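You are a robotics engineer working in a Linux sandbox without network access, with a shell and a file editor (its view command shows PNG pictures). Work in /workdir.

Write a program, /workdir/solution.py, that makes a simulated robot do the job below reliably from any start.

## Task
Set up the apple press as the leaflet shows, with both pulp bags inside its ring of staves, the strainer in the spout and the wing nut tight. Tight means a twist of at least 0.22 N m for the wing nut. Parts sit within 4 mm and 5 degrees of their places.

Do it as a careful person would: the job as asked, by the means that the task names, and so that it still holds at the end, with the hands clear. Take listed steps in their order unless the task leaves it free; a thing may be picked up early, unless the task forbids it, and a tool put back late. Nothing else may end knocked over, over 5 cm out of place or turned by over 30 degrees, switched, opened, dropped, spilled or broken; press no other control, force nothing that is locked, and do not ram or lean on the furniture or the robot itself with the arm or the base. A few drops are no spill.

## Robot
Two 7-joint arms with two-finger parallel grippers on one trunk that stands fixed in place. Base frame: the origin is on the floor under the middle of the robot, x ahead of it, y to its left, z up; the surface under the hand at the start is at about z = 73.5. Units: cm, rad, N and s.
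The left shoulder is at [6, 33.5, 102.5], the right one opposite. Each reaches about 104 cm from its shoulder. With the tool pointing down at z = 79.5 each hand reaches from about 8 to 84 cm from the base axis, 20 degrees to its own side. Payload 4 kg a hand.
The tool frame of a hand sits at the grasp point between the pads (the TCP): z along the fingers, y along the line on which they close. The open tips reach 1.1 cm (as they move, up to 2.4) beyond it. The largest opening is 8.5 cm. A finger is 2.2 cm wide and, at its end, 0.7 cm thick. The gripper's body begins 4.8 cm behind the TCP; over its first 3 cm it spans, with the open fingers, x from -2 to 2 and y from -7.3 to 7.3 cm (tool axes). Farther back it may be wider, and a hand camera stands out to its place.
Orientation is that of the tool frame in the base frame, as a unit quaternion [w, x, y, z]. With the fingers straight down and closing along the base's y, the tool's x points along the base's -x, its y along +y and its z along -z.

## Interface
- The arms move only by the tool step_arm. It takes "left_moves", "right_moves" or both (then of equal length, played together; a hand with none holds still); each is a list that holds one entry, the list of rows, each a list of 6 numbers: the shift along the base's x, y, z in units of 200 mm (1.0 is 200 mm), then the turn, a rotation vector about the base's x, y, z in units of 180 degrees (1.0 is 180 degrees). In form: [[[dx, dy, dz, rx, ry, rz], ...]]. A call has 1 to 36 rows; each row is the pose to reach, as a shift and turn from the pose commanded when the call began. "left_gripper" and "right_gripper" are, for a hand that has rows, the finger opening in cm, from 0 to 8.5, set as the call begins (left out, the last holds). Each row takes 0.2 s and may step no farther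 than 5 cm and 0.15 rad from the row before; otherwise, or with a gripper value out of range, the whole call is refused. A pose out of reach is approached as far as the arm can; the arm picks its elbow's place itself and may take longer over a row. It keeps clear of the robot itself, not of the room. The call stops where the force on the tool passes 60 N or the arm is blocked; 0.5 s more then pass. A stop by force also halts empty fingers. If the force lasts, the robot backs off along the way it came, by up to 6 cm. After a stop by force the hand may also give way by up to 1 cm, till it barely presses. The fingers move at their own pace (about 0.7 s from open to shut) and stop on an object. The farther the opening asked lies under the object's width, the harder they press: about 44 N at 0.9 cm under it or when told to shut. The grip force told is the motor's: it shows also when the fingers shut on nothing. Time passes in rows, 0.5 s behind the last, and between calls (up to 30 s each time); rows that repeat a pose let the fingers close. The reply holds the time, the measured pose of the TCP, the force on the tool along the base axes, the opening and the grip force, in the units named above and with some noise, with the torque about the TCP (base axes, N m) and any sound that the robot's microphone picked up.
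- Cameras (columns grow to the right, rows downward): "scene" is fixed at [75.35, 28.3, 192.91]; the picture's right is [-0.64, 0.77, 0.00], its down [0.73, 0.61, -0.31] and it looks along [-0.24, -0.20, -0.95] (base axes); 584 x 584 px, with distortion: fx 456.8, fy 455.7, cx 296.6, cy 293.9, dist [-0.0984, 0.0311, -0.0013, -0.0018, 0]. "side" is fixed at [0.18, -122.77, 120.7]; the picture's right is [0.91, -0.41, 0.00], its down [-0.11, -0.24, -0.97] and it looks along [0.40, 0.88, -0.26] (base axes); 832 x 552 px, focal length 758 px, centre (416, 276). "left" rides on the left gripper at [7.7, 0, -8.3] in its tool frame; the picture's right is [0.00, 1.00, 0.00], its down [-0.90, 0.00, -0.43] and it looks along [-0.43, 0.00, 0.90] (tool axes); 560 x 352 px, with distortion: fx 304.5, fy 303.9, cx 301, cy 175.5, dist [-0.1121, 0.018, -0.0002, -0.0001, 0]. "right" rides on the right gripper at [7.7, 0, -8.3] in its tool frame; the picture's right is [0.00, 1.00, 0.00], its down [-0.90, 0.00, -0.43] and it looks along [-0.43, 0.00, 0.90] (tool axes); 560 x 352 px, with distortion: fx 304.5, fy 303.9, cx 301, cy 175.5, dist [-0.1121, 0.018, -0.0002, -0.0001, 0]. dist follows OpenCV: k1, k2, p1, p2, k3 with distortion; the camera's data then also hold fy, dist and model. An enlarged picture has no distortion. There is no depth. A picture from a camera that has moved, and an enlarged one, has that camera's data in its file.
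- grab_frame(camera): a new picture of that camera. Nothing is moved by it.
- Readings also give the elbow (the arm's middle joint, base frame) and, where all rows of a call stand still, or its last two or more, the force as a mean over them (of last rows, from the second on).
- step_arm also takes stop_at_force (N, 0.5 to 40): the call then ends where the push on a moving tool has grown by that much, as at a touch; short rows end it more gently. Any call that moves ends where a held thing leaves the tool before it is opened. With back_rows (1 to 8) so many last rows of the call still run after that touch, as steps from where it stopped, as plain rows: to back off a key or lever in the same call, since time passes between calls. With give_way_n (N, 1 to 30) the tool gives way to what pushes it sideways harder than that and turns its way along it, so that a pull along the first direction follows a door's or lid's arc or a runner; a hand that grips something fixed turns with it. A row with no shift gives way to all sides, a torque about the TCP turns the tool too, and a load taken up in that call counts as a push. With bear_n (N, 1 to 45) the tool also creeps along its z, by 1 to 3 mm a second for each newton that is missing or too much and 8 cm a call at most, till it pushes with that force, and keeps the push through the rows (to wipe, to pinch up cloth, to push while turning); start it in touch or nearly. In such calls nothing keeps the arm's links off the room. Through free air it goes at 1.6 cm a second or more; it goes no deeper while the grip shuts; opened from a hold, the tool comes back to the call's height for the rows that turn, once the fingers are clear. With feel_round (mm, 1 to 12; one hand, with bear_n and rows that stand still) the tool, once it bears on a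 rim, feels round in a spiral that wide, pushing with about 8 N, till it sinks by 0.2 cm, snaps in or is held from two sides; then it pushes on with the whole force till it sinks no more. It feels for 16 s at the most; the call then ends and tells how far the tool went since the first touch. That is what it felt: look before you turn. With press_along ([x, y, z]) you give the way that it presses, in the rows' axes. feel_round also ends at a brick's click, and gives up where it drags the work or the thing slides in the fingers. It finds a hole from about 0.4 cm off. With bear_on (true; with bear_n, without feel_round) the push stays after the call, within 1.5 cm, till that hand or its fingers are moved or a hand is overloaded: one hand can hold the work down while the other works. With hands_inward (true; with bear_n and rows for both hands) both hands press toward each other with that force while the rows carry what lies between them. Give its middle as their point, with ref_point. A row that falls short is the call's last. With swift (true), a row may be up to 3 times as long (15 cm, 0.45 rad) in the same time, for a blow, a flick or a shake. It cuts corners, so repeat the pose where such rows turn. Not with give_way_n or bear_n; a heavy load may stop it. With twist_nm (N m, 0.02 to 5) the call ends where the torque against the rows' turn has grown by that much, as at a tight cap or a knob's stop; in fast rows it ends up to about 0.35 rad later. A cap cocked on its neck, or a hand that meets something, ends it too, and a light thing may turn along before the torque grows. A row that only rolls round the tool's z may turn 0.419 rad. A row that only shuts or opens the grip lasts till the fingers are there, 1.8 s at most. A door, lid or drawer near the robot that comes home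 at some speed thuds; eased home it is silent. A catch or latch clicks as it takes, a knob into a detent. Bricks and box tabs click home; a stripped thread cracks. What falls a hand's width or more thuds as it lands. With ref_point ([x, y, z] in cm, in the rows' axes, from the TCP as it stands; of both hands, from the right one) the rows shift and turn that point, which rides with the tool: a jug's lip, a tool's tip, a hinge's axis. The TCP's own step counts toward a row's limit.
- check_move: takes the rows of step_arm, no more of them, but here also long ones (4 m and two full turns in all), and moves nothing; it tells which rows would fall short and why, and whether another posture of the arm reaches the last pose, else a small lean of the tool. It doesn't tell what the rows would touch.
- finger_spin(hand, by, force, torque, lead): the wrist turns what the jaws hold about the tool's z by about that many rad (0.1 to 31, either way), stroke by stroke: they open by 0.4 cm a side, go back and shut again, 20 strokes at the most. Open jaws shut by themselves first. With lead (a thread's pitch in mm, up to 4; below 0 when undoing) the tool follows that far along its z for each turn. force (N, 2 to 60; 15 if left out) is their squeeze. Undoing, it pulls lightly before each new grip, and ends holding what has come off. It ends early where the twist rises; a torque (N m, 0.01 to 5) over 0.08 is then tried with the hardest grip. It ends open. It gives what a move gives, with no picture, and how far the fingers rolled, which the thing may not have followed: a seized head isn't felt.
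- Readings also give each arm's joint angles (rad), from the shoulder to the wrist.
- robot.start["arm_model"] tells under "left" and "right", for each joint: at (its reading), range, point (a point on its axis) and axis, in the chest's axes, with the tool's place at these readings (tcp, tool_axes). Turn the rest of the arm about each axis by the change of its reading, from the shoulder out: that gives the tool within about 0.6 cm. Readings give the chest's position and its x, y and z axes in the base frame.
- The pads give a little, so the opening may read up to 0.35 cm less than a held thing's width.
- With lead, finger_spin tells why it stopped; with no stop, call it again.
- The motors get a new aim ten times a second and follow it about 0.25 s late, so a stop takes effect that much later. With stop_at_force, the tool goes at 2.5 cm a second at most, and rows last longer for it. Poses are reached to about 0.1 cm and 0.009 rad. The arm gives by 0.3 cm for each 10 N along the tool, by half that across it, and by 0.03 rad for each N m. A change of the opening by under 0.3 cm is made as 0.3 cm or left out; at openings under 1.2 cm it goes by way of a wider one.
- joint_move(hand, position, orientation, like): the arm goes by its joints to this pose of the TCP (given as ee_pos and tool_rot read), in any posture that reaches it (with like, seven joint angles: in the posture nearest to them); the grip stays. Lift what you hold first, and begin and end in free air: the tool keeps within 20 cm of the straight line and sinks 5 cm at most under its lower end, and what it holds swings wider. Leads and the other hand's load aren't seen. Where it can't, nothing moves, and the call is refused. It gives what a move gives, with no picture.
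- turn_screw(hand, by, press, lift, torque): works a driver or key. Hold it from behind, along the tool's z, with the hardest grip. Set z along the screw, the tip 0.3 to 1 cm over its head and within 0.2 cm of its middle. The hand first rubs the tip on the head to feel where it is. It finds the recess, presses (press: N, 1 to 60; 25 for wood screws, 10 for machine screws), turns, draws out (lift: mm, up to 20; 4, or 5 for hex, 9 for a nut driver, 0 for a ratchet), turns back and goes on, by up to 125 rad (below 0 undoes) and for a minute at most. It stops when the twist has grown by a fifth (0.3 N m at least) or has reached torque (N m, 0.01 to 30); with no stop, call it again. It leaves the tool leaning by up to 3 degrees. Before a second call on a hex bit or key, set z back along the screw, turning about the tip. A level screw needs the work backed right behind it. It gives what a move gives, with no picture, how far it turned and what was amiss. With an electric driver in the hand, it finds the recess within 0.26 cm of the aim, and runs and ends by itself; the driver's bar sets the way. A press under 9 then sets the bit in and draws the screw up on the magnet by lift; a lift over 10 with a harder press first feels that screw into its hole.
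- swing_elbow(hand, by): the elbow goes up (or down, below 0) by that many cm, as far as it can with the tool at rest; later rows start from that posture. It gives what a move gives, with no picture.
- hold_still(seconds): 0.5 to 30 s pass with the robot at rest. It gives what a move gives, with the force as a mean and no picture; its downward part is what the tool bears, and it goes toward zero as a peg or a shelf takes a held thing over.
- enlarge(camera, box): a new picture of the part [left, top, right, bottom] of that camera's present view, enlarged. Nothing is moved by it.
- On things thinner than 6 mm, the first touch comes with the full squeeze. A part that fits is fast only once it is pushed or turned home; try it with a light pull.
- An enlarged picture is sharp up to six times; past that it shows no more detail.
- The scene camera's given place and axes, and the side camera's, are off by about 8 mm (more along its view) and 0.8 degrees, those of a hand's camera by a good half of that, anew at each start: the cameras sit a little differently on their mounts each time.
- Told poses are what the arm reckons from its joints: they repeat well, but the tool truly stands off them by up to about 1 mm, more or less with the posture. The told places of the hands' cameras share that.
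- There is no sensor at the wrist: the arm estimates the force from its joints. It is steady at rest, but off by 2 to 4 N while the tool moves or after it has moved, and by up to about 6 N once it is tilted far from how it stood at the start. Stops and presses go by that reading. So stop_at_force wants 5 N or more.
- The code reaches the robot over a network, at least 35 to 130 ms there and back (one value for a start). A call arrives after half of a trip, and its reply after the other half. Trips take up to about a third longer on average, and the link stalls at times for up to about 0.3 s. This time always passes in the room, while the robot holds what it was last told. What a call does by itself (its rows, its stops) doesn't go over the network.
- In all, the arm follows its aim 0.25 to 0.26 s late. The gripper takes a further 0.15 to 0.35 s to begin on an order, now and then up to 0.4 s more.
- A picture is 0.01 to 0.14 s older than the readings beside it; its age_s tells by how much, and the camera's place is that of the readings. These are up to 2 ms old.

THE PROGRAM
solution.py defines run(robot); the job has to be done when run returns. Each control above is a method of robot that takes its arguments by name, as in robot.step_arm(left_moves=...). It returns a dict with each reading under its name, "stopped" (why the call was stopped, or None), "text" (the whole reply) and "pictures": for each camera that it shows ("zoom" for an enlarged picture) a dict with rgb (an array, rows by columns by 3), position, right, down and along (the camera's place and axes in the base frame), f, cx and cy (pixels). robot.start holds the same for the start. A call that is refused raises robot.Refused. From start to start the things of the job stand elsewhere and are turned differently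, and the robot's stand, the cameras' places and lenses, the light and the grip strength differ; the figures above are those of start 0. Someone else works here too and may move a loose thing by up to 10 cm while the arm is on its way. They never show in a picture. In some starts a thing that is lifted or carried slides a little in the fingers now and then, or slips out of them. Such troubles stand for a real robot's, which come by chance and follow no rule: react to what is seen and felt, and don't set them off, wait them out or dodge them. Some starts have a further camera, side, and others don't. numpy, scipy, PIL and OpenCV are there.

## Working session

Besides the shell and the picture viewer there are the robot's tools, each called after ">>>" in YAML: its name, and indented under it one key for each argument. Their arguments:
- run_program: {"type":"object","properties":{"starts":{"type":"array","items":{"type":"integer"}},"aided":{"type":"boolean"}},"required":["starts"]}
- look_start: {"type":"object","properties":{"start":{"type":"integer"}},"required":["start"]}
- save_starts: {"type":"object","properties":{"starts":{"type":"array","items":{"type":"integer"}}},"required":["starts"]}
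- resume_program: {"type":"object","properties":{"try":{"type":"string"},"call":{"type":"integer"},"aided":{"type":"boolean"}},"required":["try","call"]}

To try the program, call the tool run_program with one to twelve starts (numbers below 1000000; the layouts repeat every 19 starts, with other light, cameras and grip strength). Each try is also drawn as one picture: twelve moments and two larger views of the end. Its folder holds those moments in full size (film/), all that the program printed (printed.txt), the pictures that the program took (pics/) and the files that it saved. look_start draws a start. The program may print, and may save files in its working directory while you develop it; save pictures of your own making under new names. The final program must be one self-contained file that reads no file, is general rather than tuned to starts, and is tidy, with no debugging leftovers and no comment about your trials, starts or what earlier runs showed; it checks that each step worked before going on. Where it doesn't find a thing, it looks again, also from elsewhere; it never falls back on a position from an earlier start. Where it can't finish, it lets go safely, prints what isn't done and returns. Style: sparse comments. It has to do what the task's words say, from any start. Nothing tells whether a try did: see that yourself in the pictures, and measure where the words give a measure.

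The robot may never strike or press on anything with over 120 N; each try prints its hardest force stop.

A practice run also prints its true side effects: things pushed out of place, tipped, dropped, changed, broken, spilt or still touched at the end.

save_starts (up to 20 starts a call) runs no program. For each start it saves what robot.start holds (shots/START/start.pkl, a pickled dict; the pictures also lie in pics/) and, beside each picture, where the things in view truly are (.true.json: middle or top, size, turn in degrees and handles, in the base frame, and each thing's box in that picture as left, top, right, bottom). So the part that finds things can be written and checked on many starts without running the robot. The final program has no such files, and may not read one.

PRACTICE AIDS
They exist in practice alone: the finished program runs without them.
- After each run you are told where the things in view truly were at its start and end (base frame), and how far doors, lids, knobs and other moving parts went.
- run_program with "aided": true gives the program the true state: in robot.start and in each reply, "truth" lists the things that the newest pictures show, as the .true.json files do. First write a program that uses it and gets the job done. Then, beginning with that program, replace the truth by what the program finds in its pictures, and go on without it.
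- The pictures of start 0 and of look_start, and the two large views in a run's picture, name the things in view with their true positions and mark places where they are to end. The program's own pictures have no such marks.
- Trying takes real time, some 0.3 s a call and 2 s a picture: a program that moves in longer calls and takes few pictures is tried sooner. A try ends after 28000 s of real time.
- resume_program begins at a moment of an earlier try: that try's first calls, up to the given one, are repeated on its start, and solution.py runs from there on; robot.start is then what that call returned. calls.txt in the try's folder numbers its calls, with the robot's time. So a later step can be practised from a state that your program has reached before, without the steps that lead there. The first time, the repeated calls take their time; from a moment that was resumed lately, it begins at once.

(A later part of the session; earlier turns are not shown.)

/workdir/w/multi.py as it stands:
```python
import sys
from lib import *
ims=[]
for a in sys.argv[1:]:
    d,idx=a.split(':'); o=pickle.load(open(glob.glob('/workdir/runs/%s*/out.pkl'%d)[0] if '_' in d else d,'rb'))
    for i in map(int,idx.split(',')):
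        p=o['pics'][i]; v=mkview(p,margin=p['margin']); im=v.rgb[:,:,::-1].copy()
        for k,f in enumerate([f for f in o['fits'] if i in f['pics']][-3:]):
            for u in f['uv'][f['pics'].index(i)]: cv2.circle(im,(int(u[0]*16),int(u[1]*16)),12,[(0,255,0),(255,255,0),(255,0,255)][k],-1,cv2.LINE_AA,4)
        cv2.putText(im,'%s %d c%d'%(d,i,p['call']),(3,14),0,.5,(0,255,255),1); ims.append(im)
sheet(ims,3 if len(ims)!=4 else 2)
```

View /workdir/w/a.png

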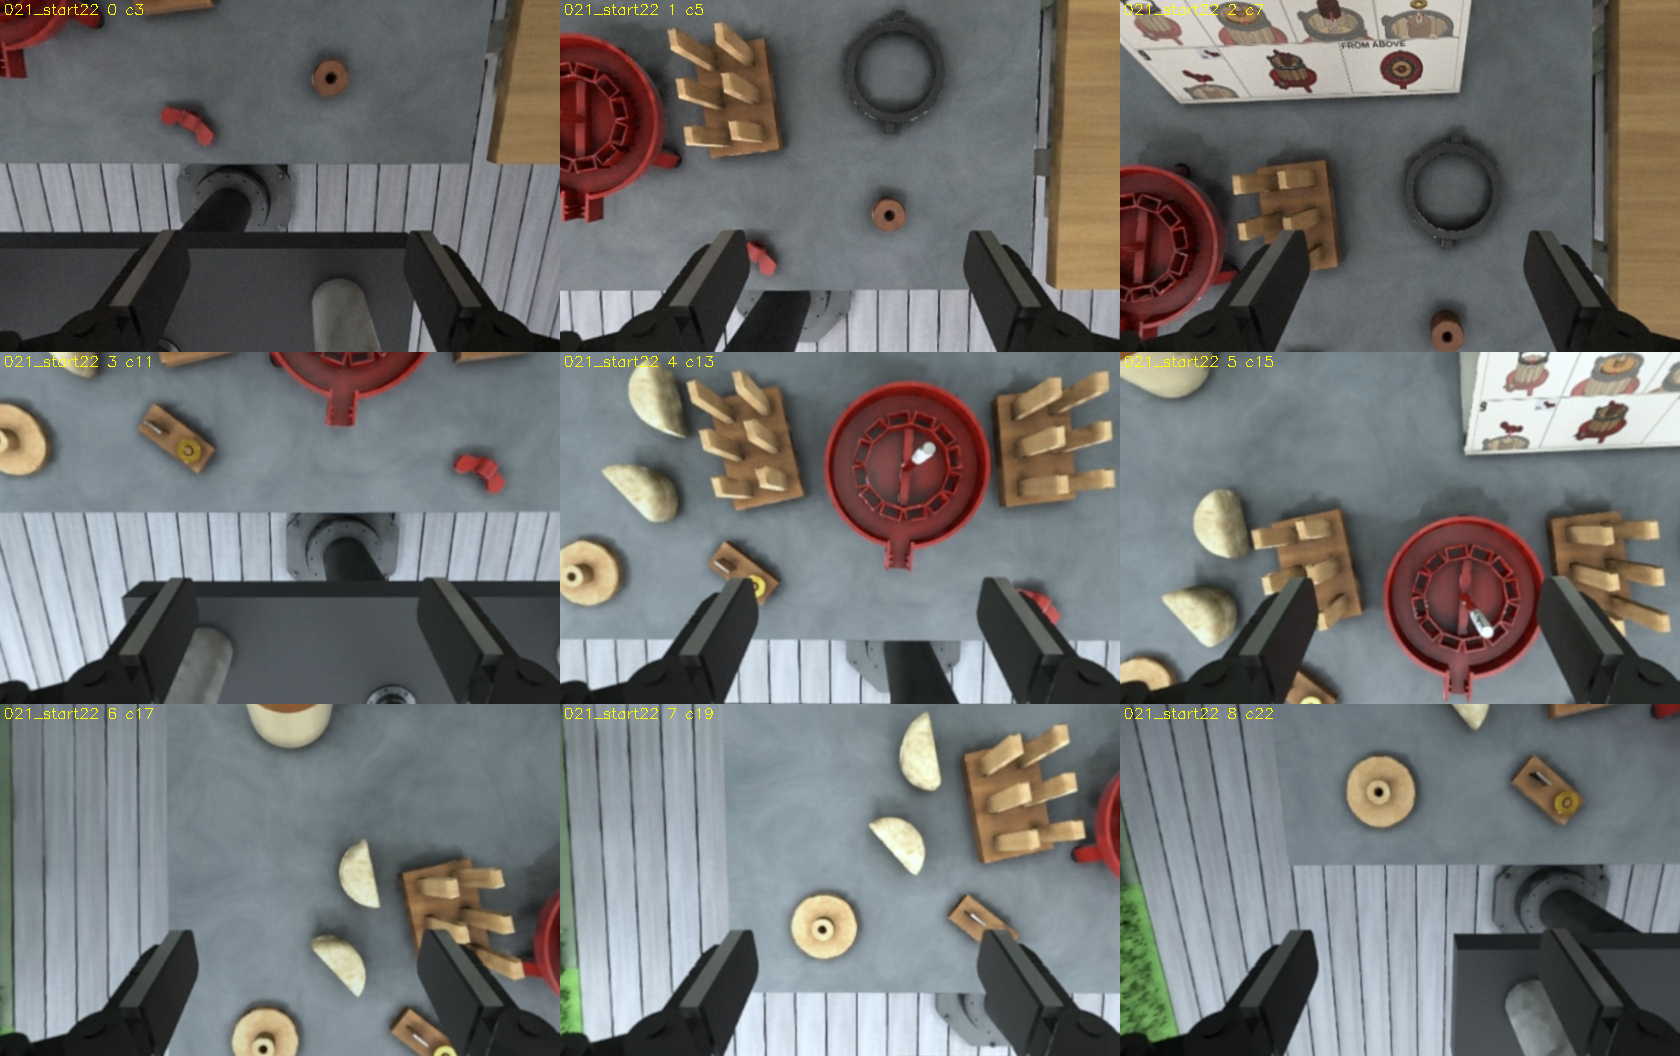

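```bash
cd /workdir && for d in runs/021*42*; do echo $d; grep -v "^\[[0-9]*\]   " $d/log.txt | sed -n '/PLAN/,$p' | head -70 | cut -c1-220; done
```

```text
runs/021_start42
[68] PLAN strainer left cost 0.0 w 2.6 g 0 tray (42.65 34.41 78.88 y-9.8 t0.0) pull [0. 0.] -> pan (39.17 12.59 83.48 y179.4 t0.0) slack 0
[73] fit strainer pics [28] (42.72 34.41 73.90 y80.2 t0.0) moved [ 0.07 -0.    0.  ] [ 0.    0.   -0.01] sup 0.97
[80] fit strainer pics [29] (39.17 12.62 84.52 y-90.6 t0.1) moved [ 0. -0.  0.] [-0.   -0.04 -0.  ] sup 0.80
[80] fit strainer pics [29] (39.22 12.62 84.53 y-90.6 t0.9) moved [ 0.06 -0.    0.01] [-0.01 -1.05 -0.  ] sup 0.95
[80] HOLD strainer pic 29 [0.9  0.95] (dz0.00 x0.00 p-0.0 y-0.0) SLID(dz0.01 x0.00 p-1.0 y-0.0)
[80] fit pan pics [29] (51.18 12.50 73.50 y179.5 t0.0) moved [0.   0.05 0.  ] [0.   0.   0.12] sup 0.96
[82] LOWERED strainer short -0.03 offset [0.   0.02 0.  ]
[85] fit strainer pics [30] (39.15 12.59 78.50 y-90.6 t0.0) moved [-0.02  0.    0.  ] [0.   0.   0.03] sup 0.98
[85] fit pan pics [30] (51.18 12.47 73.50 y179.4 t0.0) moved [0.01 0.02 0.  ] [0.   0.   0.04] sup 0.95
[85] MARK c85
[85] PLAN pulp bag left cost 1.6 w 3.9 g 21 table (42.79 61.71 79.82 y-52.0 t20.0) pull [0. 0.] -> pan (48.36 9.64 84.82 y179.4 t20.0) slack 0
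[90] fit pulp bag pics [31] (41.07 63.88 73.50 y38.0 t0.0) moved [-0.   -0.03  0.  ] [ 0.    0.   -0.02] sup 0.96
[97] fit pulp bag pics [32] (50.98 9.64 94.45 y-90.9 t1.5) moved [-0.12 -0.   -0.01] [ 0.02  1.52 -0.13] sup 0.40
[97] fit pulp bag pics [32] (50.93 9.61 94.45 y-91.8 t1.8) moved [-0.18 -0.04 -0.01] [ 0.02  1.8  -0.97] sup 0.36
[97] fit pulp bag pics [32] (50.96 9.60 94.44 y-92.2 t1.7) moved [-0.15 -0.05 -0.03] [ 0.02  1.76 -1.36] sup 0.38
[97] fit pulp bag pics [32] (51.10 9.67 94.43 y-90.3 t0.7) moved [-0.01  0.02 -0.03] [0.01 0.74 0.48] sup 0.34
[97] HOLD pulp bag pic 32 [0.5  0.36 0.38 0.34] (dz0.05 x0.01 p1.5 y-0.1) 
[97] fit pan pics [32] (51.14 12.48 73.50 y179.4 t0.0) moved [-0.04  0.02  0.  ] [0.   0.   0.03] sup 0.90
[99] LOWERED pulp bag short -0.02 offset [-0.03  0.02  0.  ]
[102] fit pulp bag pics [33] (51.27 9.45 78.50 y-90.1 t0.0) moved [ 0.13 -0.15  0.  ] [0.  0.  0.5] sup 0.96
[102] fit pan pics [33] (51.17 12.49 73.50 y179.4 t0.0) moved [0.   0.03 0.  ] [0.   0.   0.07] sup 0.94
[102] MARK c102
[102] PLAN pulp bag left cost 1.6 w 3.9 g 13 table (35.83 54.18 79.82 y90.5 t20.0) pull [0. 0.] -> pan (48.42 15.34 84.82 y179.4 t20.0) slack 0
[107] fit pulp bag pics [34] (35.84 51.44 73.50 y0.2 t0.0) moved [-0.01  0.05  0.  ] [ 0.    0.   -0.26] sup 0.89
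[114] fit pulp bag pics [35] (51.09 15.35 94.42 y89.6 t1.4) moved [-0.03  0.   -0.03] [0.01 1.18 0.1 ] sup 0.74
[114] fit pulp bag pics [35] (51.07 15.35 94.42 y89.6 t1.5) moved [-0.05  0.   -0.03] [0.01 1.32 0.08] sup 0.72
[114] fit pulp bag pics [35] (51.05 15.33 94.43 y89.2 t1.4) moved [-0.06 -0.01 -0.02] [ 0.01  1.25 -0.33] sup 0.71
[114] fit pulp bag pics [35] (50.95 15.38 94.45 y90.4 t1.9) moved [-0.16  0.03 -0.  ] [0.01 1.71 0.88] sup 0.66
[114] HOLD pulp bag pic 35 [0.84 0.72 0.71 0.66] (dz0.01 x0.08 p1.2 y0.1) 
[114] fit pan pics [35] (51.11 12.45 73.50 y179.4 t0.0) moved [-0.06 -0.    0.  ] [0.   0.   0.02] sup 0.93
[116] LOWERED pulp bag short 0.01 offset [-0.06 -0.    0.  ]
[119] fit pulp bag pics [36] (51.31 15.48 78.50 y85.3 t0.0) moved [0.11 0.17 0.  ] [ 0.    0.   -4.06] sup 0.96
[119] fit pan pics [36] (51.18 12.48 73.50 y179.4 t0.0) moved [0.01 0.02 0.  ] [0.   0.   0.07] sup 0.92
[119] PRINT Stopped: there is no way to bring the pulp bag to its place
[121] PRINT ['1 x pulp bag not in place', '12 x stave not in place', '1 x hoop not in place', '1 x plate not in place', '1 x block not in place', '1 x washer not in place', '1 x wing nut not in place', 'wing nut not tigh
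[122] cpu 21.481718988
```

```bash
cd /workdir && for d in runs/021*25*; do echo $d; grep -v "^\[[0-9]*\]   " $d/log.txt | sed -n '/PLAN/,$p' | grep -v "MARK\|search" | head -90 | cut -c1-200; done
```

```text
runs/021_start25
[67] PLAN strainer right cost 0.1 w 2.6 g 0 tray (36.47 29.61 78.88 y-6.5 t0.0) pull [0. 0.] -> pan (41.69 1.76 83.48 y-172.6 t0.0) slack 0
[72] fit strainer pics [28] (36.73 29.59 73.90 y82.6 t0.0) moved [ 0.26 -0.02  0.  ] [ 0.    0.   -0.93] sup 0.67
[78] fit strainer pics [29] (41.63 1.77 84.41 y-82.5 t0.3) moved [-0.   -0.   -0.12] [-0.  0. -0.] sup 0.51
[78] fit strainer pics [29] (41.82 1.79 84.66 y-82.5 t1.1) moved [0.19 0.02 0.13] [ 0.17 -1.29 -0.  ] sup 0.93
[78] HOLD strainer pic 29 [0.61 0.93] (dz-0.12 x-0.00 p0.0 y-0.0) SLID(dz0.13 x0.12 p-1.3 y-0.0)
[78] fit pan pics [29] (53.59 3.29 73.50 y-173.0 t0.0) moved [ 0.   -0.02  0.  ] [ 0.    0.   -0.39] sup 0.98
[80] LOWERED strainer short 0.11 offset [-0.01  0.06  0.  ]
[83] fit strainer pics [30] (41.78 1.85 78.50 y-83.0 t0.0) moved [0.1  0.09 0.  ] [ 0.    0.   -0.37] sup 0.84
[83] fit pan pics [30] (53.61 3.40 73.50 y-172.7 t0.0) moved [0.02 0.1  0.  ] [ 0.    0.   -0.06] sup 0.87
[83] PLAN pulp bag right cost 1.6 w 3.9 g 21 table (30.62 6.76 79.82 y36.7 t20.0) pull [0. 0.] -> pan (51.20 0.12 84.82 y-172.6 t20.0) slack 0
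[87] fit pulp bag pics [31] (28.41 5.15 73.50 y125.7 t0.0) moved [0.02 0.05 0.  ] [ 0.    0.   -0.99] sup 0.95
[94] fit pulp bag pics [32] (53.75 0.40 94.44 y-83.8 t2.2) moved [-0.21 -0.08 -0.02] [-0.26  2.02 -1.28] sup 0.61
[94] fit pulp bag pics [32] (53.75 0.40 94.44 y-83.9 t2.3) moved [-0.2  -0.08 -0.02] [-0.27  2.08 -1.33] sup 0.65
[94] fit pulp bag pics [32] (53.76 0.39 94.43 y-84.2 t2.4) moved [-0.19 -0.09 -0.03] [-0.3   2.27 -1.64] sup 0.70
[94] fit pulp bag pics [32] (54.00 0.51 94.43 y-81.9 t0.4) moved [ 0.04  0.03 -0.03] [-0.04  0.29  0.67] sup 0.44
[94] HOLD pulp bag pic 32 [0.71 0.65 0.7  0.44] (dz0.05 x-0.04 p2.0 y-1.3) 
[94] fit pan pics [32] (53.63 3.30 73.50 y-173.0 t0.0) moved [ 0.04 -0.    0.  ] [ 0.    0.   -0.36] sup 0.91
[96] LOWERED pulp bag short 0.08 offset [ 0.02 -0.01  0.  ]
[99] fit pulp bag pics [33] (54.17 0.47 78.50 y-80.2 t0.0) moved [ 0.22 -0.01  0.  ] [0.   0.   2.41] sup 0.74
[99] fit pan pics [33] (53.62 3.33 73.50 y-173.1 t0.0) moved [0.03 0.02 0.  ] [ 0.    0.   -0.49] sup 0.95
[99] PLAN pulp bag left cost 3.1 w 3.9 g 13 table (33.53 42.77 79.82 y116.4 t20.0) pull [0. 0.] -> pan (50.46 5.78 84.82 y-172.6 t20.0) slack 0
[105] fit pulp bag pics [34] (34.77 40.31 73.50 y25.8 t0.0) moved [-0.    0.03  0.  ] [ 0.    0.   -0.58] sup 0.95
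[109] PRINT Trouble: the pulp bag slipped out of the fingers
[109] LOCATE pulp bag (34.75 40.33 78.48 y26.0 t0.3)
[119] free pulp bag [35, 36, 37, 38] 0.66 [38.46 42.56 76.5 ] tilt 0
[119] free pulp bag [35, 36, 37, 38] 1.00 [39.34 43.78 75.5 ] tilt 90
[119] free pulp bag [35, 36, 37, 38] 1.00 [39.34 43.78 75.5 ] tilt 90
[119] free pulp bag [35, 36, 37, 38] 1.00 [39.34 43.78 75.5 ] tilt 90
[119] free pulp bag [35, 36, 37, 38] 1.00 [39.34 43.78 75.5 ] tilt 90
[119] free pulp bag [35, 36, 37, 38] 0.67 [39.18 44.17 76.77] tilt 89
[119] free pulp bag [35, 36, 37, 38] 0.62 [39.41 43.55 76.09] tilt 89
[127] free pulp bag [39, 40, 41, 42] 1.02 [39.42 43.75 75.5 ] tilt 90
[127] free pulp bag [39, 40, 41, 42] 1.02 [39.43 43.75 75.5 ] tilt 90
[127] free pulp bag [39, 40, 41, 42] 1.02 [39.43 43.75 75.5 ] tilt 90
[127] free pulp bag [39, 40, 41, 42] 1.02 [39.43 43.75 75.5 ] tilt 90
[127] LOCATED pulp bag (36.59 42.76 75.50 y102.0 t90.0) [39.42 43.75 75.5 ] table
[127] PLAN pulp bag left cost 3.0 w 6.0 g 72 table (40.22 41.44 76.26 y-70.9 t40.0) pull [0. 0.] -> table (65.11 41.46 79.14 y-138.4 t57.6) slack 0
[131] fit pulp bag pics [43] (42.29 44.76 75.50 y103.4 t90.0) moved [0.03 0.03 0.  ] [0.   0.   1.46] sup 0.57
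[138] fit pulp bag pics [44] (68.48 39.78 85.30 y-95.8 t32.9) moved [ 0.   -0.07 -0.03] [-0.42  0.36 -0.79] sup 0.81
[138] fit pulp bag pics [44] (68.47 39.78 85.31 y-95.9 t32.9) moved [-0.01 -0.07 -0.02] [-0.38  0.32 -0.89] sup 0.75
[138] fit pulp bag pics [44] (68.44 39.78 85.32 y-96.4 t32.9) moved [-0.04 -0.08 -0.01] [-0.6   0.51 -1.38] sup 0.73
[138] fit pulp bag pics [44] (68.45 39.88 85.36 y-91.6 t32.9) moved [-0.03  0.02  0.02] [ 1.34 -1.14  2.9 ] sup 0.51
[138] HOLD pulp bag pic 44 [0.91 0.75 0.73 0.51] (dz-0.02 x-0.02 p1.0 y-0.8) 
[140] LOWERED pulp bag short -0.42 offset [0. 0. 0.]
[143] fit pulp bag pics [45] (68.11 39.69 80.37 y-107.5 t33.0) moved [-0.39 -0.21  0.  ] [  0.    -0.   -12.63] sup 0.00
[147] fit pulp bag pics [46] (68.62 39.37 80.37 y-85.6 t33.0) moved [ 0.12 -0.53  0.  ] [0.   0.   9.22] sup 0.05
[147] PRINT Trouble: the pulp bag did not stay in its place
[147] LOCATE pulp bag (68.50 39.90 80.37 y-94.9 t33.0)
[156] free pulp bag [47, 48, 49, 50] 0.63 [67.05 36.66 76.5 ] tilt 0
[156] free pulp bag [47, 48, 49, 50] 1.00 [66.77 37.22 75.5 ] tilt 90
[156] free pulp bag [47, 48, 49, 50] 1.00 [66.77 37.22 75.5 ] tilt 90
[156] free pulp bag [47, 48, 49, 50] 0.93 [66.09 36.99 75.5 ] tilt 90
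[156] free pulp bag [47, 48, 49, 50] 0.49 [66.7  37.14 76.24] tilt 87
[156] free pulp bag [47, 48, 49, 50] 0.47 [66.7  37.15 76.2 ] tilt 88
[156] free pulp bag [47, 48, 49, 50] 0.65 [67.76 37.7  75.6 ] tilt 80
[165] free pulp bag [51, 52, 53, 54] 1.02 [66.72 37.17 75.5 ] tilt 90
[165] free pulp bag [51, 52, 53, 54] 1.02 [66.72 37.17 75.5 ] tilt 90
[165] free pulp bag [51, 52, 53, 54] 1.02 [66.72 37.17 75.5 ] tilt 90
[165] free pulp bag [51, 52, 53, 54] 0.33 [67.34 37.37 75.5 ] tilt 90
[165] LOCATED pulp bag (65.76 40.01 75.50 y-153.7 t90.0) [66.72 37.17 75.5 ] table
[165] PLAN pulp bag left cost 3.4 w 6.0 g 62 table (64.41 36.39 76.26 y18.6 t40.0) pull [0. 0.] -> table (64.96 41.98 79.14 y11.6 t57.6) slack 0
[169] fit pulp bag pics [55] (65.95 39.99 75.50 y-154.5 t90.0) moved [ 0.19 -0.02  0.  ] [ 0.  -0.  -0.8] sup 0.97
[176] fit pulp bag pics [56] (65.97 41.98 80.25 y-125.5 t33.1) moved [ 0.03 -0.03 -0.02] [-0.01  0.02 -0.43] sup 0.86
[176] fit pulp bag pics [56] (65.97 41.98 80.25 y-125.5 t33.1) moved [ 0.03 -0.03 -0.02] [-0.01  0.02 -0.42] sup 0.86
[176] fit pulp bag pics [56] (65.90 41.96 80.25 y-127.1 t33.1) moved [-0.04 -0.06 -0.02] [-0.33  0.89 -1.79] sup 0.77
[176] fit pulp bag pics [56] (65.97 41.98 80.25 y-125.5 t33.1) moved [ 0.03 -0.03 -0.02] [-0.01  0.03 -0.41] sup 0.86
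[176] HOLD pulp bag pic 56 [0.96 0.86 0.77 0.86] (dz-0.02 x-0.01 p-0.4 y-0.4) 
[178] LOWERED pulp bag short -0.55 offset [0. 0. 0.]
[181] fit pulp bag pics [57] (66.21 42.64 75.34 y-136.9 t33.0) moved [0.21 0.64 0.  ] [  0.   0. -12.] sup 0.11
[185] fit pulp bag pics [58] (65.64 41.18 75.34 y-115.9 t33.0) moved [-0.36 -0.82  0.  ] [ 0.   -0.    8.96] sup 0.01
[185] PRINT Trouble: the pulp bag did not stay in its place
[185] LOCATE pulp bag (66.00 42.00 75.34 y-124.9 t33.0)
[194] free pulp bag [59, 60, 61, 62] 0.54 [62.65 37.21 76.5 ] tilt 0
[194] free pulp bag [59, 60, 61, 62] 1.00 [64.2  37.51 75.5 ] tilt 90
[194] free pulp bag [59, 60, 61, 62] 1.00 [64.2  37.51 75.5 ] tilt 90
[194] free pulp bag [59, 60, 61, 62] 1.00 [64.2  37.51 75.5 ] tilt 90
[194] free pulp bag [59, 60, 61, 62] 1.00 [64.2  37.51 75.5 ] tilt 90
[194] free pulp bag [59, 60, 61, 62] 0.66 [63.83 37.66 77.13] tilt 90
[194] free pulp bag [59, 60, 61, 62] 0.58 [63.97 37.62 76.42] tilt 89
[202] free pulp bag [63, 64, 65, 66] 1.02 [64.13 37.57 75.5 ] tilt 90
[202] free pulp bag [63, 64, 65, 66] 1.02 [64.13 37.57 75.5 ] tilt 90
[202] free pulp bag [63, 64, 65, 66] 1.02 [64.13 37.57 75.5 ] tilt 90
[202] free pulp bag [63, 64, 65, 66] 1.02 [64.13 37.57 75.5 ] tilt 90
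[202] LOCATED pulp bag (63.56 34.62 75.50 y168.2 t90.0) [64.13 37.57 75.5 ] table
[202] PLAN pulp bag left cost 3.6 w 6.0 g 70 table (61.74 38.03 76.26 y-10.9 t40.0) pull [0. 0.] -> table (64.96 41.98 79.14 y11.6 t57.6) slack 0
[206] fit pulp bag pics [67] (63.70 34.52 75.50 y168.1 t90.0) moved [ 0.14 -0.1   0.  ] [-0.    0.   -0.12] sup 0.97
[213] fit pulp bag pics [68] (67.14 38.88 85.38 y-125.6 t32.9) moved [ 0.02 -0.02 -0.01] [-0.08  0.23 -0.78] sup 0.86
[213] fit pulp bag pics [68] (67.14 38.87 85.38 y-125.6 t32.9) moved [ 0.02 -0.02 -0.01] [-0.07  0.19 -0.74] sup 0.86
[213] fit pulp bag pics [68] (67.07 38.83 85.38 y-126.9 t32.9) moved [-0.05 -0.07 -0.01] [-0.18  0.5  -2.03] sup 0.78
[213] fit pulp bag pics [68] (67.14 38.87 85.38 y-125.6 t32.9) moved [ 0.02 -0.02 -0.01] [-0.08  0.23 -0.79] sup 0.86
```

```bash
cd /workdir && sed -n '/^\[102\] PLAN/,/^\[119\] PRINT/p' runs/021_start42/log.txt | cut -c1-230; cd w; python multi.py 021_start42:32,33,35,36
```

```text
[102] PLAN pulp bag left cost 1.6 w 3.9 g 13 table (35.83 54.18 79.82 y90.5 t20.0) pull [0. 0.] -> pan (48.42 15.34 84.82 y179.4 t20.0) slack 0
[103]   step l 6  t246 [48.32  9.63 99.86] g 4.24 F [ 1.6  0.6 -1.2] M [-0.12  0.11 -0.02]  
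[104]   step l 2 {'left_gripper': 5.6} t247 [48.32  9.63 99.85] g 5.65 F [ 1.5  0.5 -1.3] M [-0.11  0.1  -0.01]  
[105]   join l   t256 [35.84 54.19 99.85] g 5.65 F [ 0.8 -0.1  0.7] M [ 0.16  0.05 -0.03]  
[106]   step l 13  t259 [35.82 54.13 84.78] g 5.65 F [1.2 0.6 1.5] M [ 0.01  0.08 -0.02]  
[107] fit pulp bag pics [34] (35.84 51.44 73.50 y0.2 t0.0) moved [-0.01  0.05  0.  ] [ 0.    0.   -0.26] sup 0.89
[108]   step l 4 {'stop_at_force': 9} t262 [35.8  54.2  79.83] g 5.65 F [2.  1.1 2.1] M [0.18 0.1  0.04]  
[109]   step l 2 {'left_gripper': 2.4} t264 [35.79 54.21 79.85] g 3.97 F [1.6 1.6 2.6] M [0.13 0.13 0.03]  
[110]   step l 6  t265 [35.83 54.22 84.83] g 3.97 F [ 2.3  0.1 -1.5] M [ 0.01  0.12 -0.17]  
[111]   step l 10  t268 [ 35.79  54.26 105.87] g 3.97 F [ 0.3  0.6 -0.3] M [ 0.04 -0.07  0.09]  
[112]   join l   t278 [ 48.44  15.39 105.82] g 3.97 F [1.4 1.7 0.9] M [-0.2   0.36 -0.05]  
[113]   step l 3  t279 [ 48.37  15.37 100.81] g 3.97 F [ 0.5  1.1 -1.8] M [-0.29  0.1   0.1 ]  
[114] fit pulp bag pics [35] (51.09 15.35 94.42 y89.6 t1.4) moved [-0.03  0.   -0.03] [0.01 1.18 0.1 ] sup 0.74
[114] fit pulp bag pics [35] (51.07 15.35 94.42 y89.6 t1.5) moved [-0.05  0.   -0.03] [0.01 1.32 0.08] sup 0.72
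[114] fit pulp bag pics [35] (51.05 15.33 94.43 y89.2 t1.4) moved [-0.06 -0.01 -0.02] [ 0.01  1.25 -0.33] sup 0.71
[114] fit pulp bag pics [35] (50.95 15.38 94.45 y90.4 t1.9) moved [-0.16  0.03 -0.  ] [0.01 1.71 0.88] sup 0.66
[114] HOLD pulp bag pic 35 [0.84 0.72 0.71 0.66] (dz0.01 x0.08 p1.2 y0.1) 
[114] fit pan pics [35] (51.11 12.45 73.50 y179.4 t0.0) moved [-0.06 -0.    0.  ] [0.   0.   0.02] sup 0.93
[115]   step l 9 {'stop_at_force': 9} t286 [48.27 15.31 87.61] g 3.89 F [ 2.3 -0.4 -1.4] M [0.   0.22 0.22]  
[116]   step l 30 {'stop_at_force': 13} t292 [48.28 15.5  84.83] g 3.89 F [1.6 3.1 2.1] M [0.03 0.28 0.3 ] stopped in row 28 (left hand): the force on the tool changed by as much as was asked; the commanded pose now lies on the ro
[116] LOWERED pulp bag short 0.01 offset [-0.06 -0.    0.  ]
[117]   step l 2 {'left_gripper': 4.25} t293 [48.25 15.3  84.82] g 4.24 F [1.4 0.1 1.1] M [-0.09  0.18  0.03]  
[118]   step l 6  t295 [48.3  15.33 89.86] g 4.28 F [0.6 0.5 0.1] M [-0.13 -0.07  0.  ]  
[119] fit pulp bag pics [36] (51.31 15.48 78.50 y85.3 t0.0) moved [0.11 0.17 0.  ] [ 0.    0.   -4.06] sup 0.96
[119] fit pan pics [36] (51.18 12.48 73.50 y179.4 t0.0) moved [0.01 0.02 0.  ] [0.   0.   0.07] sup 0.92
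[119] PRINT Stopped: there is no way to bring the pulp bag to its place
```

View /workdir/w/a.png

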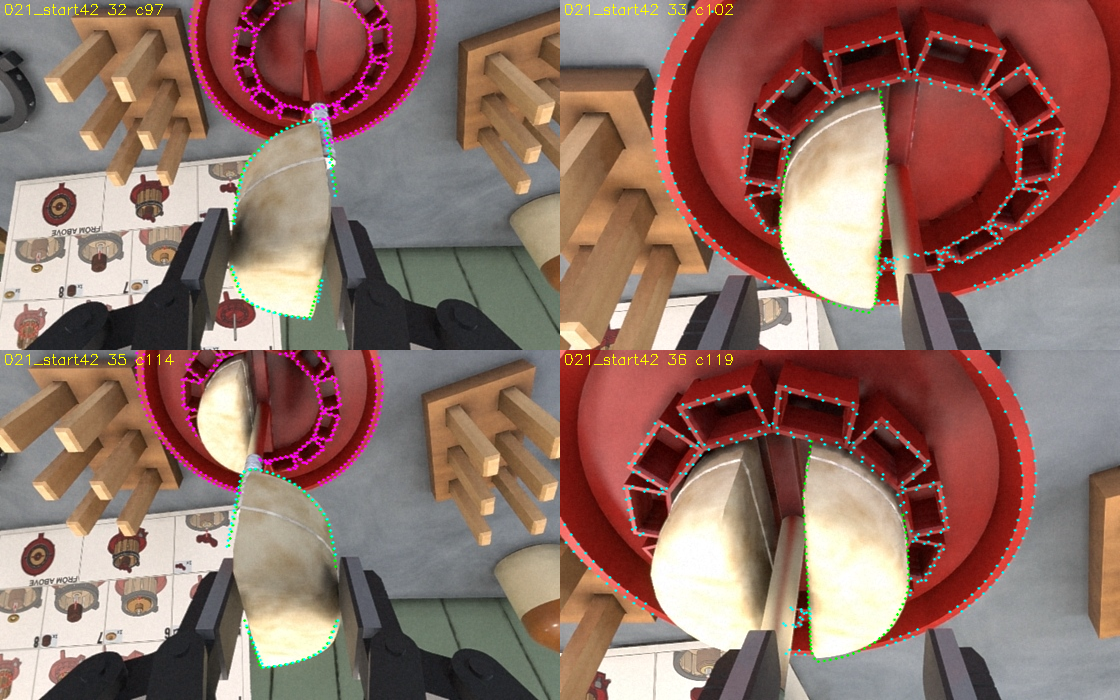

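```bash
cd /workdir && sed -n '/^\[127\] PLAN/,/^\[147\] PRINT/p' runs/021_start25/log.txt | grep -v fit | cut -c1-200;sed -n '/^\[165\] PLAN/,/^\[185\] PRINT/p' runs/021_start25/log.txt | grep -v fit | cut -c1-200; grep "PRINT" runs/021_start25/log.txt | cut -c1-90 | uniq -f1 -c | head -40; cd w; python multi.py 021_start25:44,45,46,56,57,58
```

```text
[127] PLAN pulp bag left cost 3.0 w 6.0 g 72 table (40.22 41.44 76.26 y-70.9 t40.0) pull [0. 0.] -> table (65.11 41.46 79.14 y-138.4 t57.6) slack 0
[128]   step l 2 {'left_gripper': 7.6} t340 [38.12 56.01 93.08] g 7.63 F [-0.8 -1.6  2.6] M [ 0.62 -0.17  0.14]  
[129]   join l   t345 [40.18 41.44 87.3 ] g 7.63 F [ 1.6 -0.5  0.7] M [-0.08  0.25  0.32]  
[130]   step l 4  t346 [40.23 41.49 81.23] g 7.63 F [ 1.4 -1.3  1.2] M [-0.07  0.08  0.28]  
[132]   step l 4 {'stop_at_force': 9} t349 [40.35 41.45 76.21] g 7.63 F [ 1.  -0.4  1.6] M [-0.22  0.1   0.44]  
[133]   step l 2 {'left_gripper': 4.5} t351 [40.35 41.42 76.24] g 6.05 F [ 1.6 -0.4  1.8] M [-0.25  0.16  0.4 ]  
[134]   step l 6  t353 [40.31 41.4  81.28] g 6.05 F [ 2.2 -0.1 -0.3] M [-0.36  0.11  0.28]  
[135]   step l 9  t355 [40.31 41.45 99.29] g 6.05 F [ 1.4 -0.4 -0.6] M [-0.2   0.05  0.35]  
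[136]   join l   t366 [65.04 41.48 99.25] g 6.01 F [ 0.7 -1.5  1. ] M [0.49 0.   0.03]  
[137]   step l 8  t368 [65.08 41.41 84.09] g 6.01 F [-0.7 -1.8  1. ] M [ 0.53 -0.05  0.26]  
[138] HOLD pulp bag pic 44 [0.91 0.75 0.73 0.51] (dz-0.02 x-0.02 p1.0 y-0.8) 
[139]   step l 5 {'stop_at_force': 9} t371 [65.1  41.47 81.11] g 6.01 F [ 0.  -2.3  1.2] M [0.53 0.16 0.06]  
[140]   step l 30 {'stop_at_force': 7} t377 [65.09 41.47 78.71] g 6.01 F [-1.3 -1.6  7.4] M [0.61 0.17 0.18]  
[140] LOWERED pulp bag short -0.42 offset [0. 0. 0.]
[141]   step l 2 {'left_gripper': 6.6} t379 [65.09 41.47 78.71] g 6.59 F [ 0.4 -1.7  4.1] M [0.57 0.2  0.19]  
[142]   step l 6  t381 [61.96 45.38 78.49] g 6.59 F [-0.1 -1.5  2.7] M [ 0.48 -0.08  0.15]  
[144]   step l 6  t383 [61.95 45.43 90.49] g 6.59 F [-0.4 -1.4  0.8] M [ 0.23 -0.06  0.01]  
[145]   step l 2 {'left_gripper': 8.5} t384 [61.95 45.43 90.49] g 8.53 F [-0.3 -1.4  1. ] M [ 0.23 -0.05  0.01]  
[146]   join l   t391 [ 66.67  37.57 101.07] g 8.53 F [ 0.4 -0.8  0. ] M [-0.07  0.05  0.2 ]  
[147] PRINT Trouble: the pulp bag did not stay in its place
[165] PLAN pulp bag left cost 3.4 w 6.0 g 62 table (64.41 36.39 76.26 y18.6 t40.0) pull [0. 0.] -> table (64.96 41.98 79.14 y11.6 t57.6) slack 0
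[166]   step l 2 {'left_gripper': 7.6} t447 [66.82 48.47 93.73] g 7.6 F [-0.7 -2.5  2.2] M [ 0.54 -0.3   0.2 ]  
[167]   join l   t457 [64.46 36.36 87.23] g 7.6 F [ 0.7 -1.8  1.8] M [0.   0.33 0.3 ]  
[168]   step l 4  t458 [64.42 36.38 81.23] g 7.6 F [ 0.7 -1.8  2.2] M [0.08 0.39 0.41]  
[170]   step l 4 {'stop_at_force': 9} t461 [64.58 36.39 76.26] g 7.6 F [ 0.6 -1.8  2.5] M [0.03 0.31 0.34]  
[171]   step l 2 {'left_gripper': 4.5} t462 [64.56 36.39 76.27] g 6.01 F [ 0.1 -1.5  3. ] M [0.   0.28 0.36]  
[172]   step l 6  t464 [64.52 36.35 81.26] g 6.01 F [-0.8 -1.2  0.1] M [0.05 0.14 0.13]  
[173]   step l 8  t466 [64.49 36.34 96.27] g 6.01 F [-0.3 -0.6 -1.3] M [-0.02  0.06  0.08]  
[174]   join l   t476 [64.98 42.   96.2 ] g 6.01 F [-0.3 -2.5 -0.3] M [ 0.4  -0.24  0.02]  
[175]   step l 6  t478 [64.93 42.   84.07] g 6.01 F [ 0.1 -1.9  0.2] M [ 0.52 -0.33  0.06]  
[176] HOLD pulp bag pic 56 [0.96 0.86 0.77 0.86] (dz-0.02 x-0.01 p-0.4 y-0.4) 
[177]   step l 5 {'stop_at_force': 9} t480 [64.95 41.98 81.15] g 6.01 F [-1.  -1.4  0.3] M [ 0.54 -0.31  0.13]  
[178]   step l 30 {'stop_at_force': 7} t487 [64.94 42.02 78.61] g 6.01 F [-1.3 -1.5  4.2] M [ 0.38 -0.29  0.19]  
[178] LOWERED pulp bag short -0.55 offset [0. 0. 0.]
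[179]   step l 2 {'left_gripper': 6.6} t488 [64.92 42.02 78.48] g 6.59 F [-0.9 -1.4  1. ] M [ 0.45 -0.36  0.12]  
[180]   step l 6  t490 [64.2  47.   78.48] g 6.59 F [ 0.3 -0.9  1. ] M [ 0.29 -0.38  0.07]  
[182]   step l 5  t492 [64.23 46.97 87.54] g 6.59 F [ 0.  -2.3  1.7] M [ 0.61 -0.15  0.02]  
[183]   step l 2 {'left_gripper': 8.5} t493 [64.23 46.97 87.51] g 8.53 F [ 0.  -2.4  2.1] M [ 0.72 -0.21  0.09]  
[184]   join l   t496 [ 63.39  41.57 101.08] g 8.53 F [-0.5 -0.7  2.1] M [ 0.23 -0.08  0.01]  
[185] PRINT Trouble: the pulp bag did not stay in its place
      1 [109] PRINT Trouble: the pulp bag slipped out of the fingers
     15 [147] PRINT Trouble: the pulp bag did not stay in its place
      1 [734] PRINT Trouble: the pulp bag slipped out of the fingers
      7 [771] PRINT Trouble: the pulp bag did not stay in its place
     27 [1054] PRINT Trouble: no free way for the left arm
      1 [1054] PRINT Stopped: too much has gone wrong
      1 [1054] PRINT ['1 x pulp bag not in place', '12 x stave not in place', '1 x hoop not in pla
```

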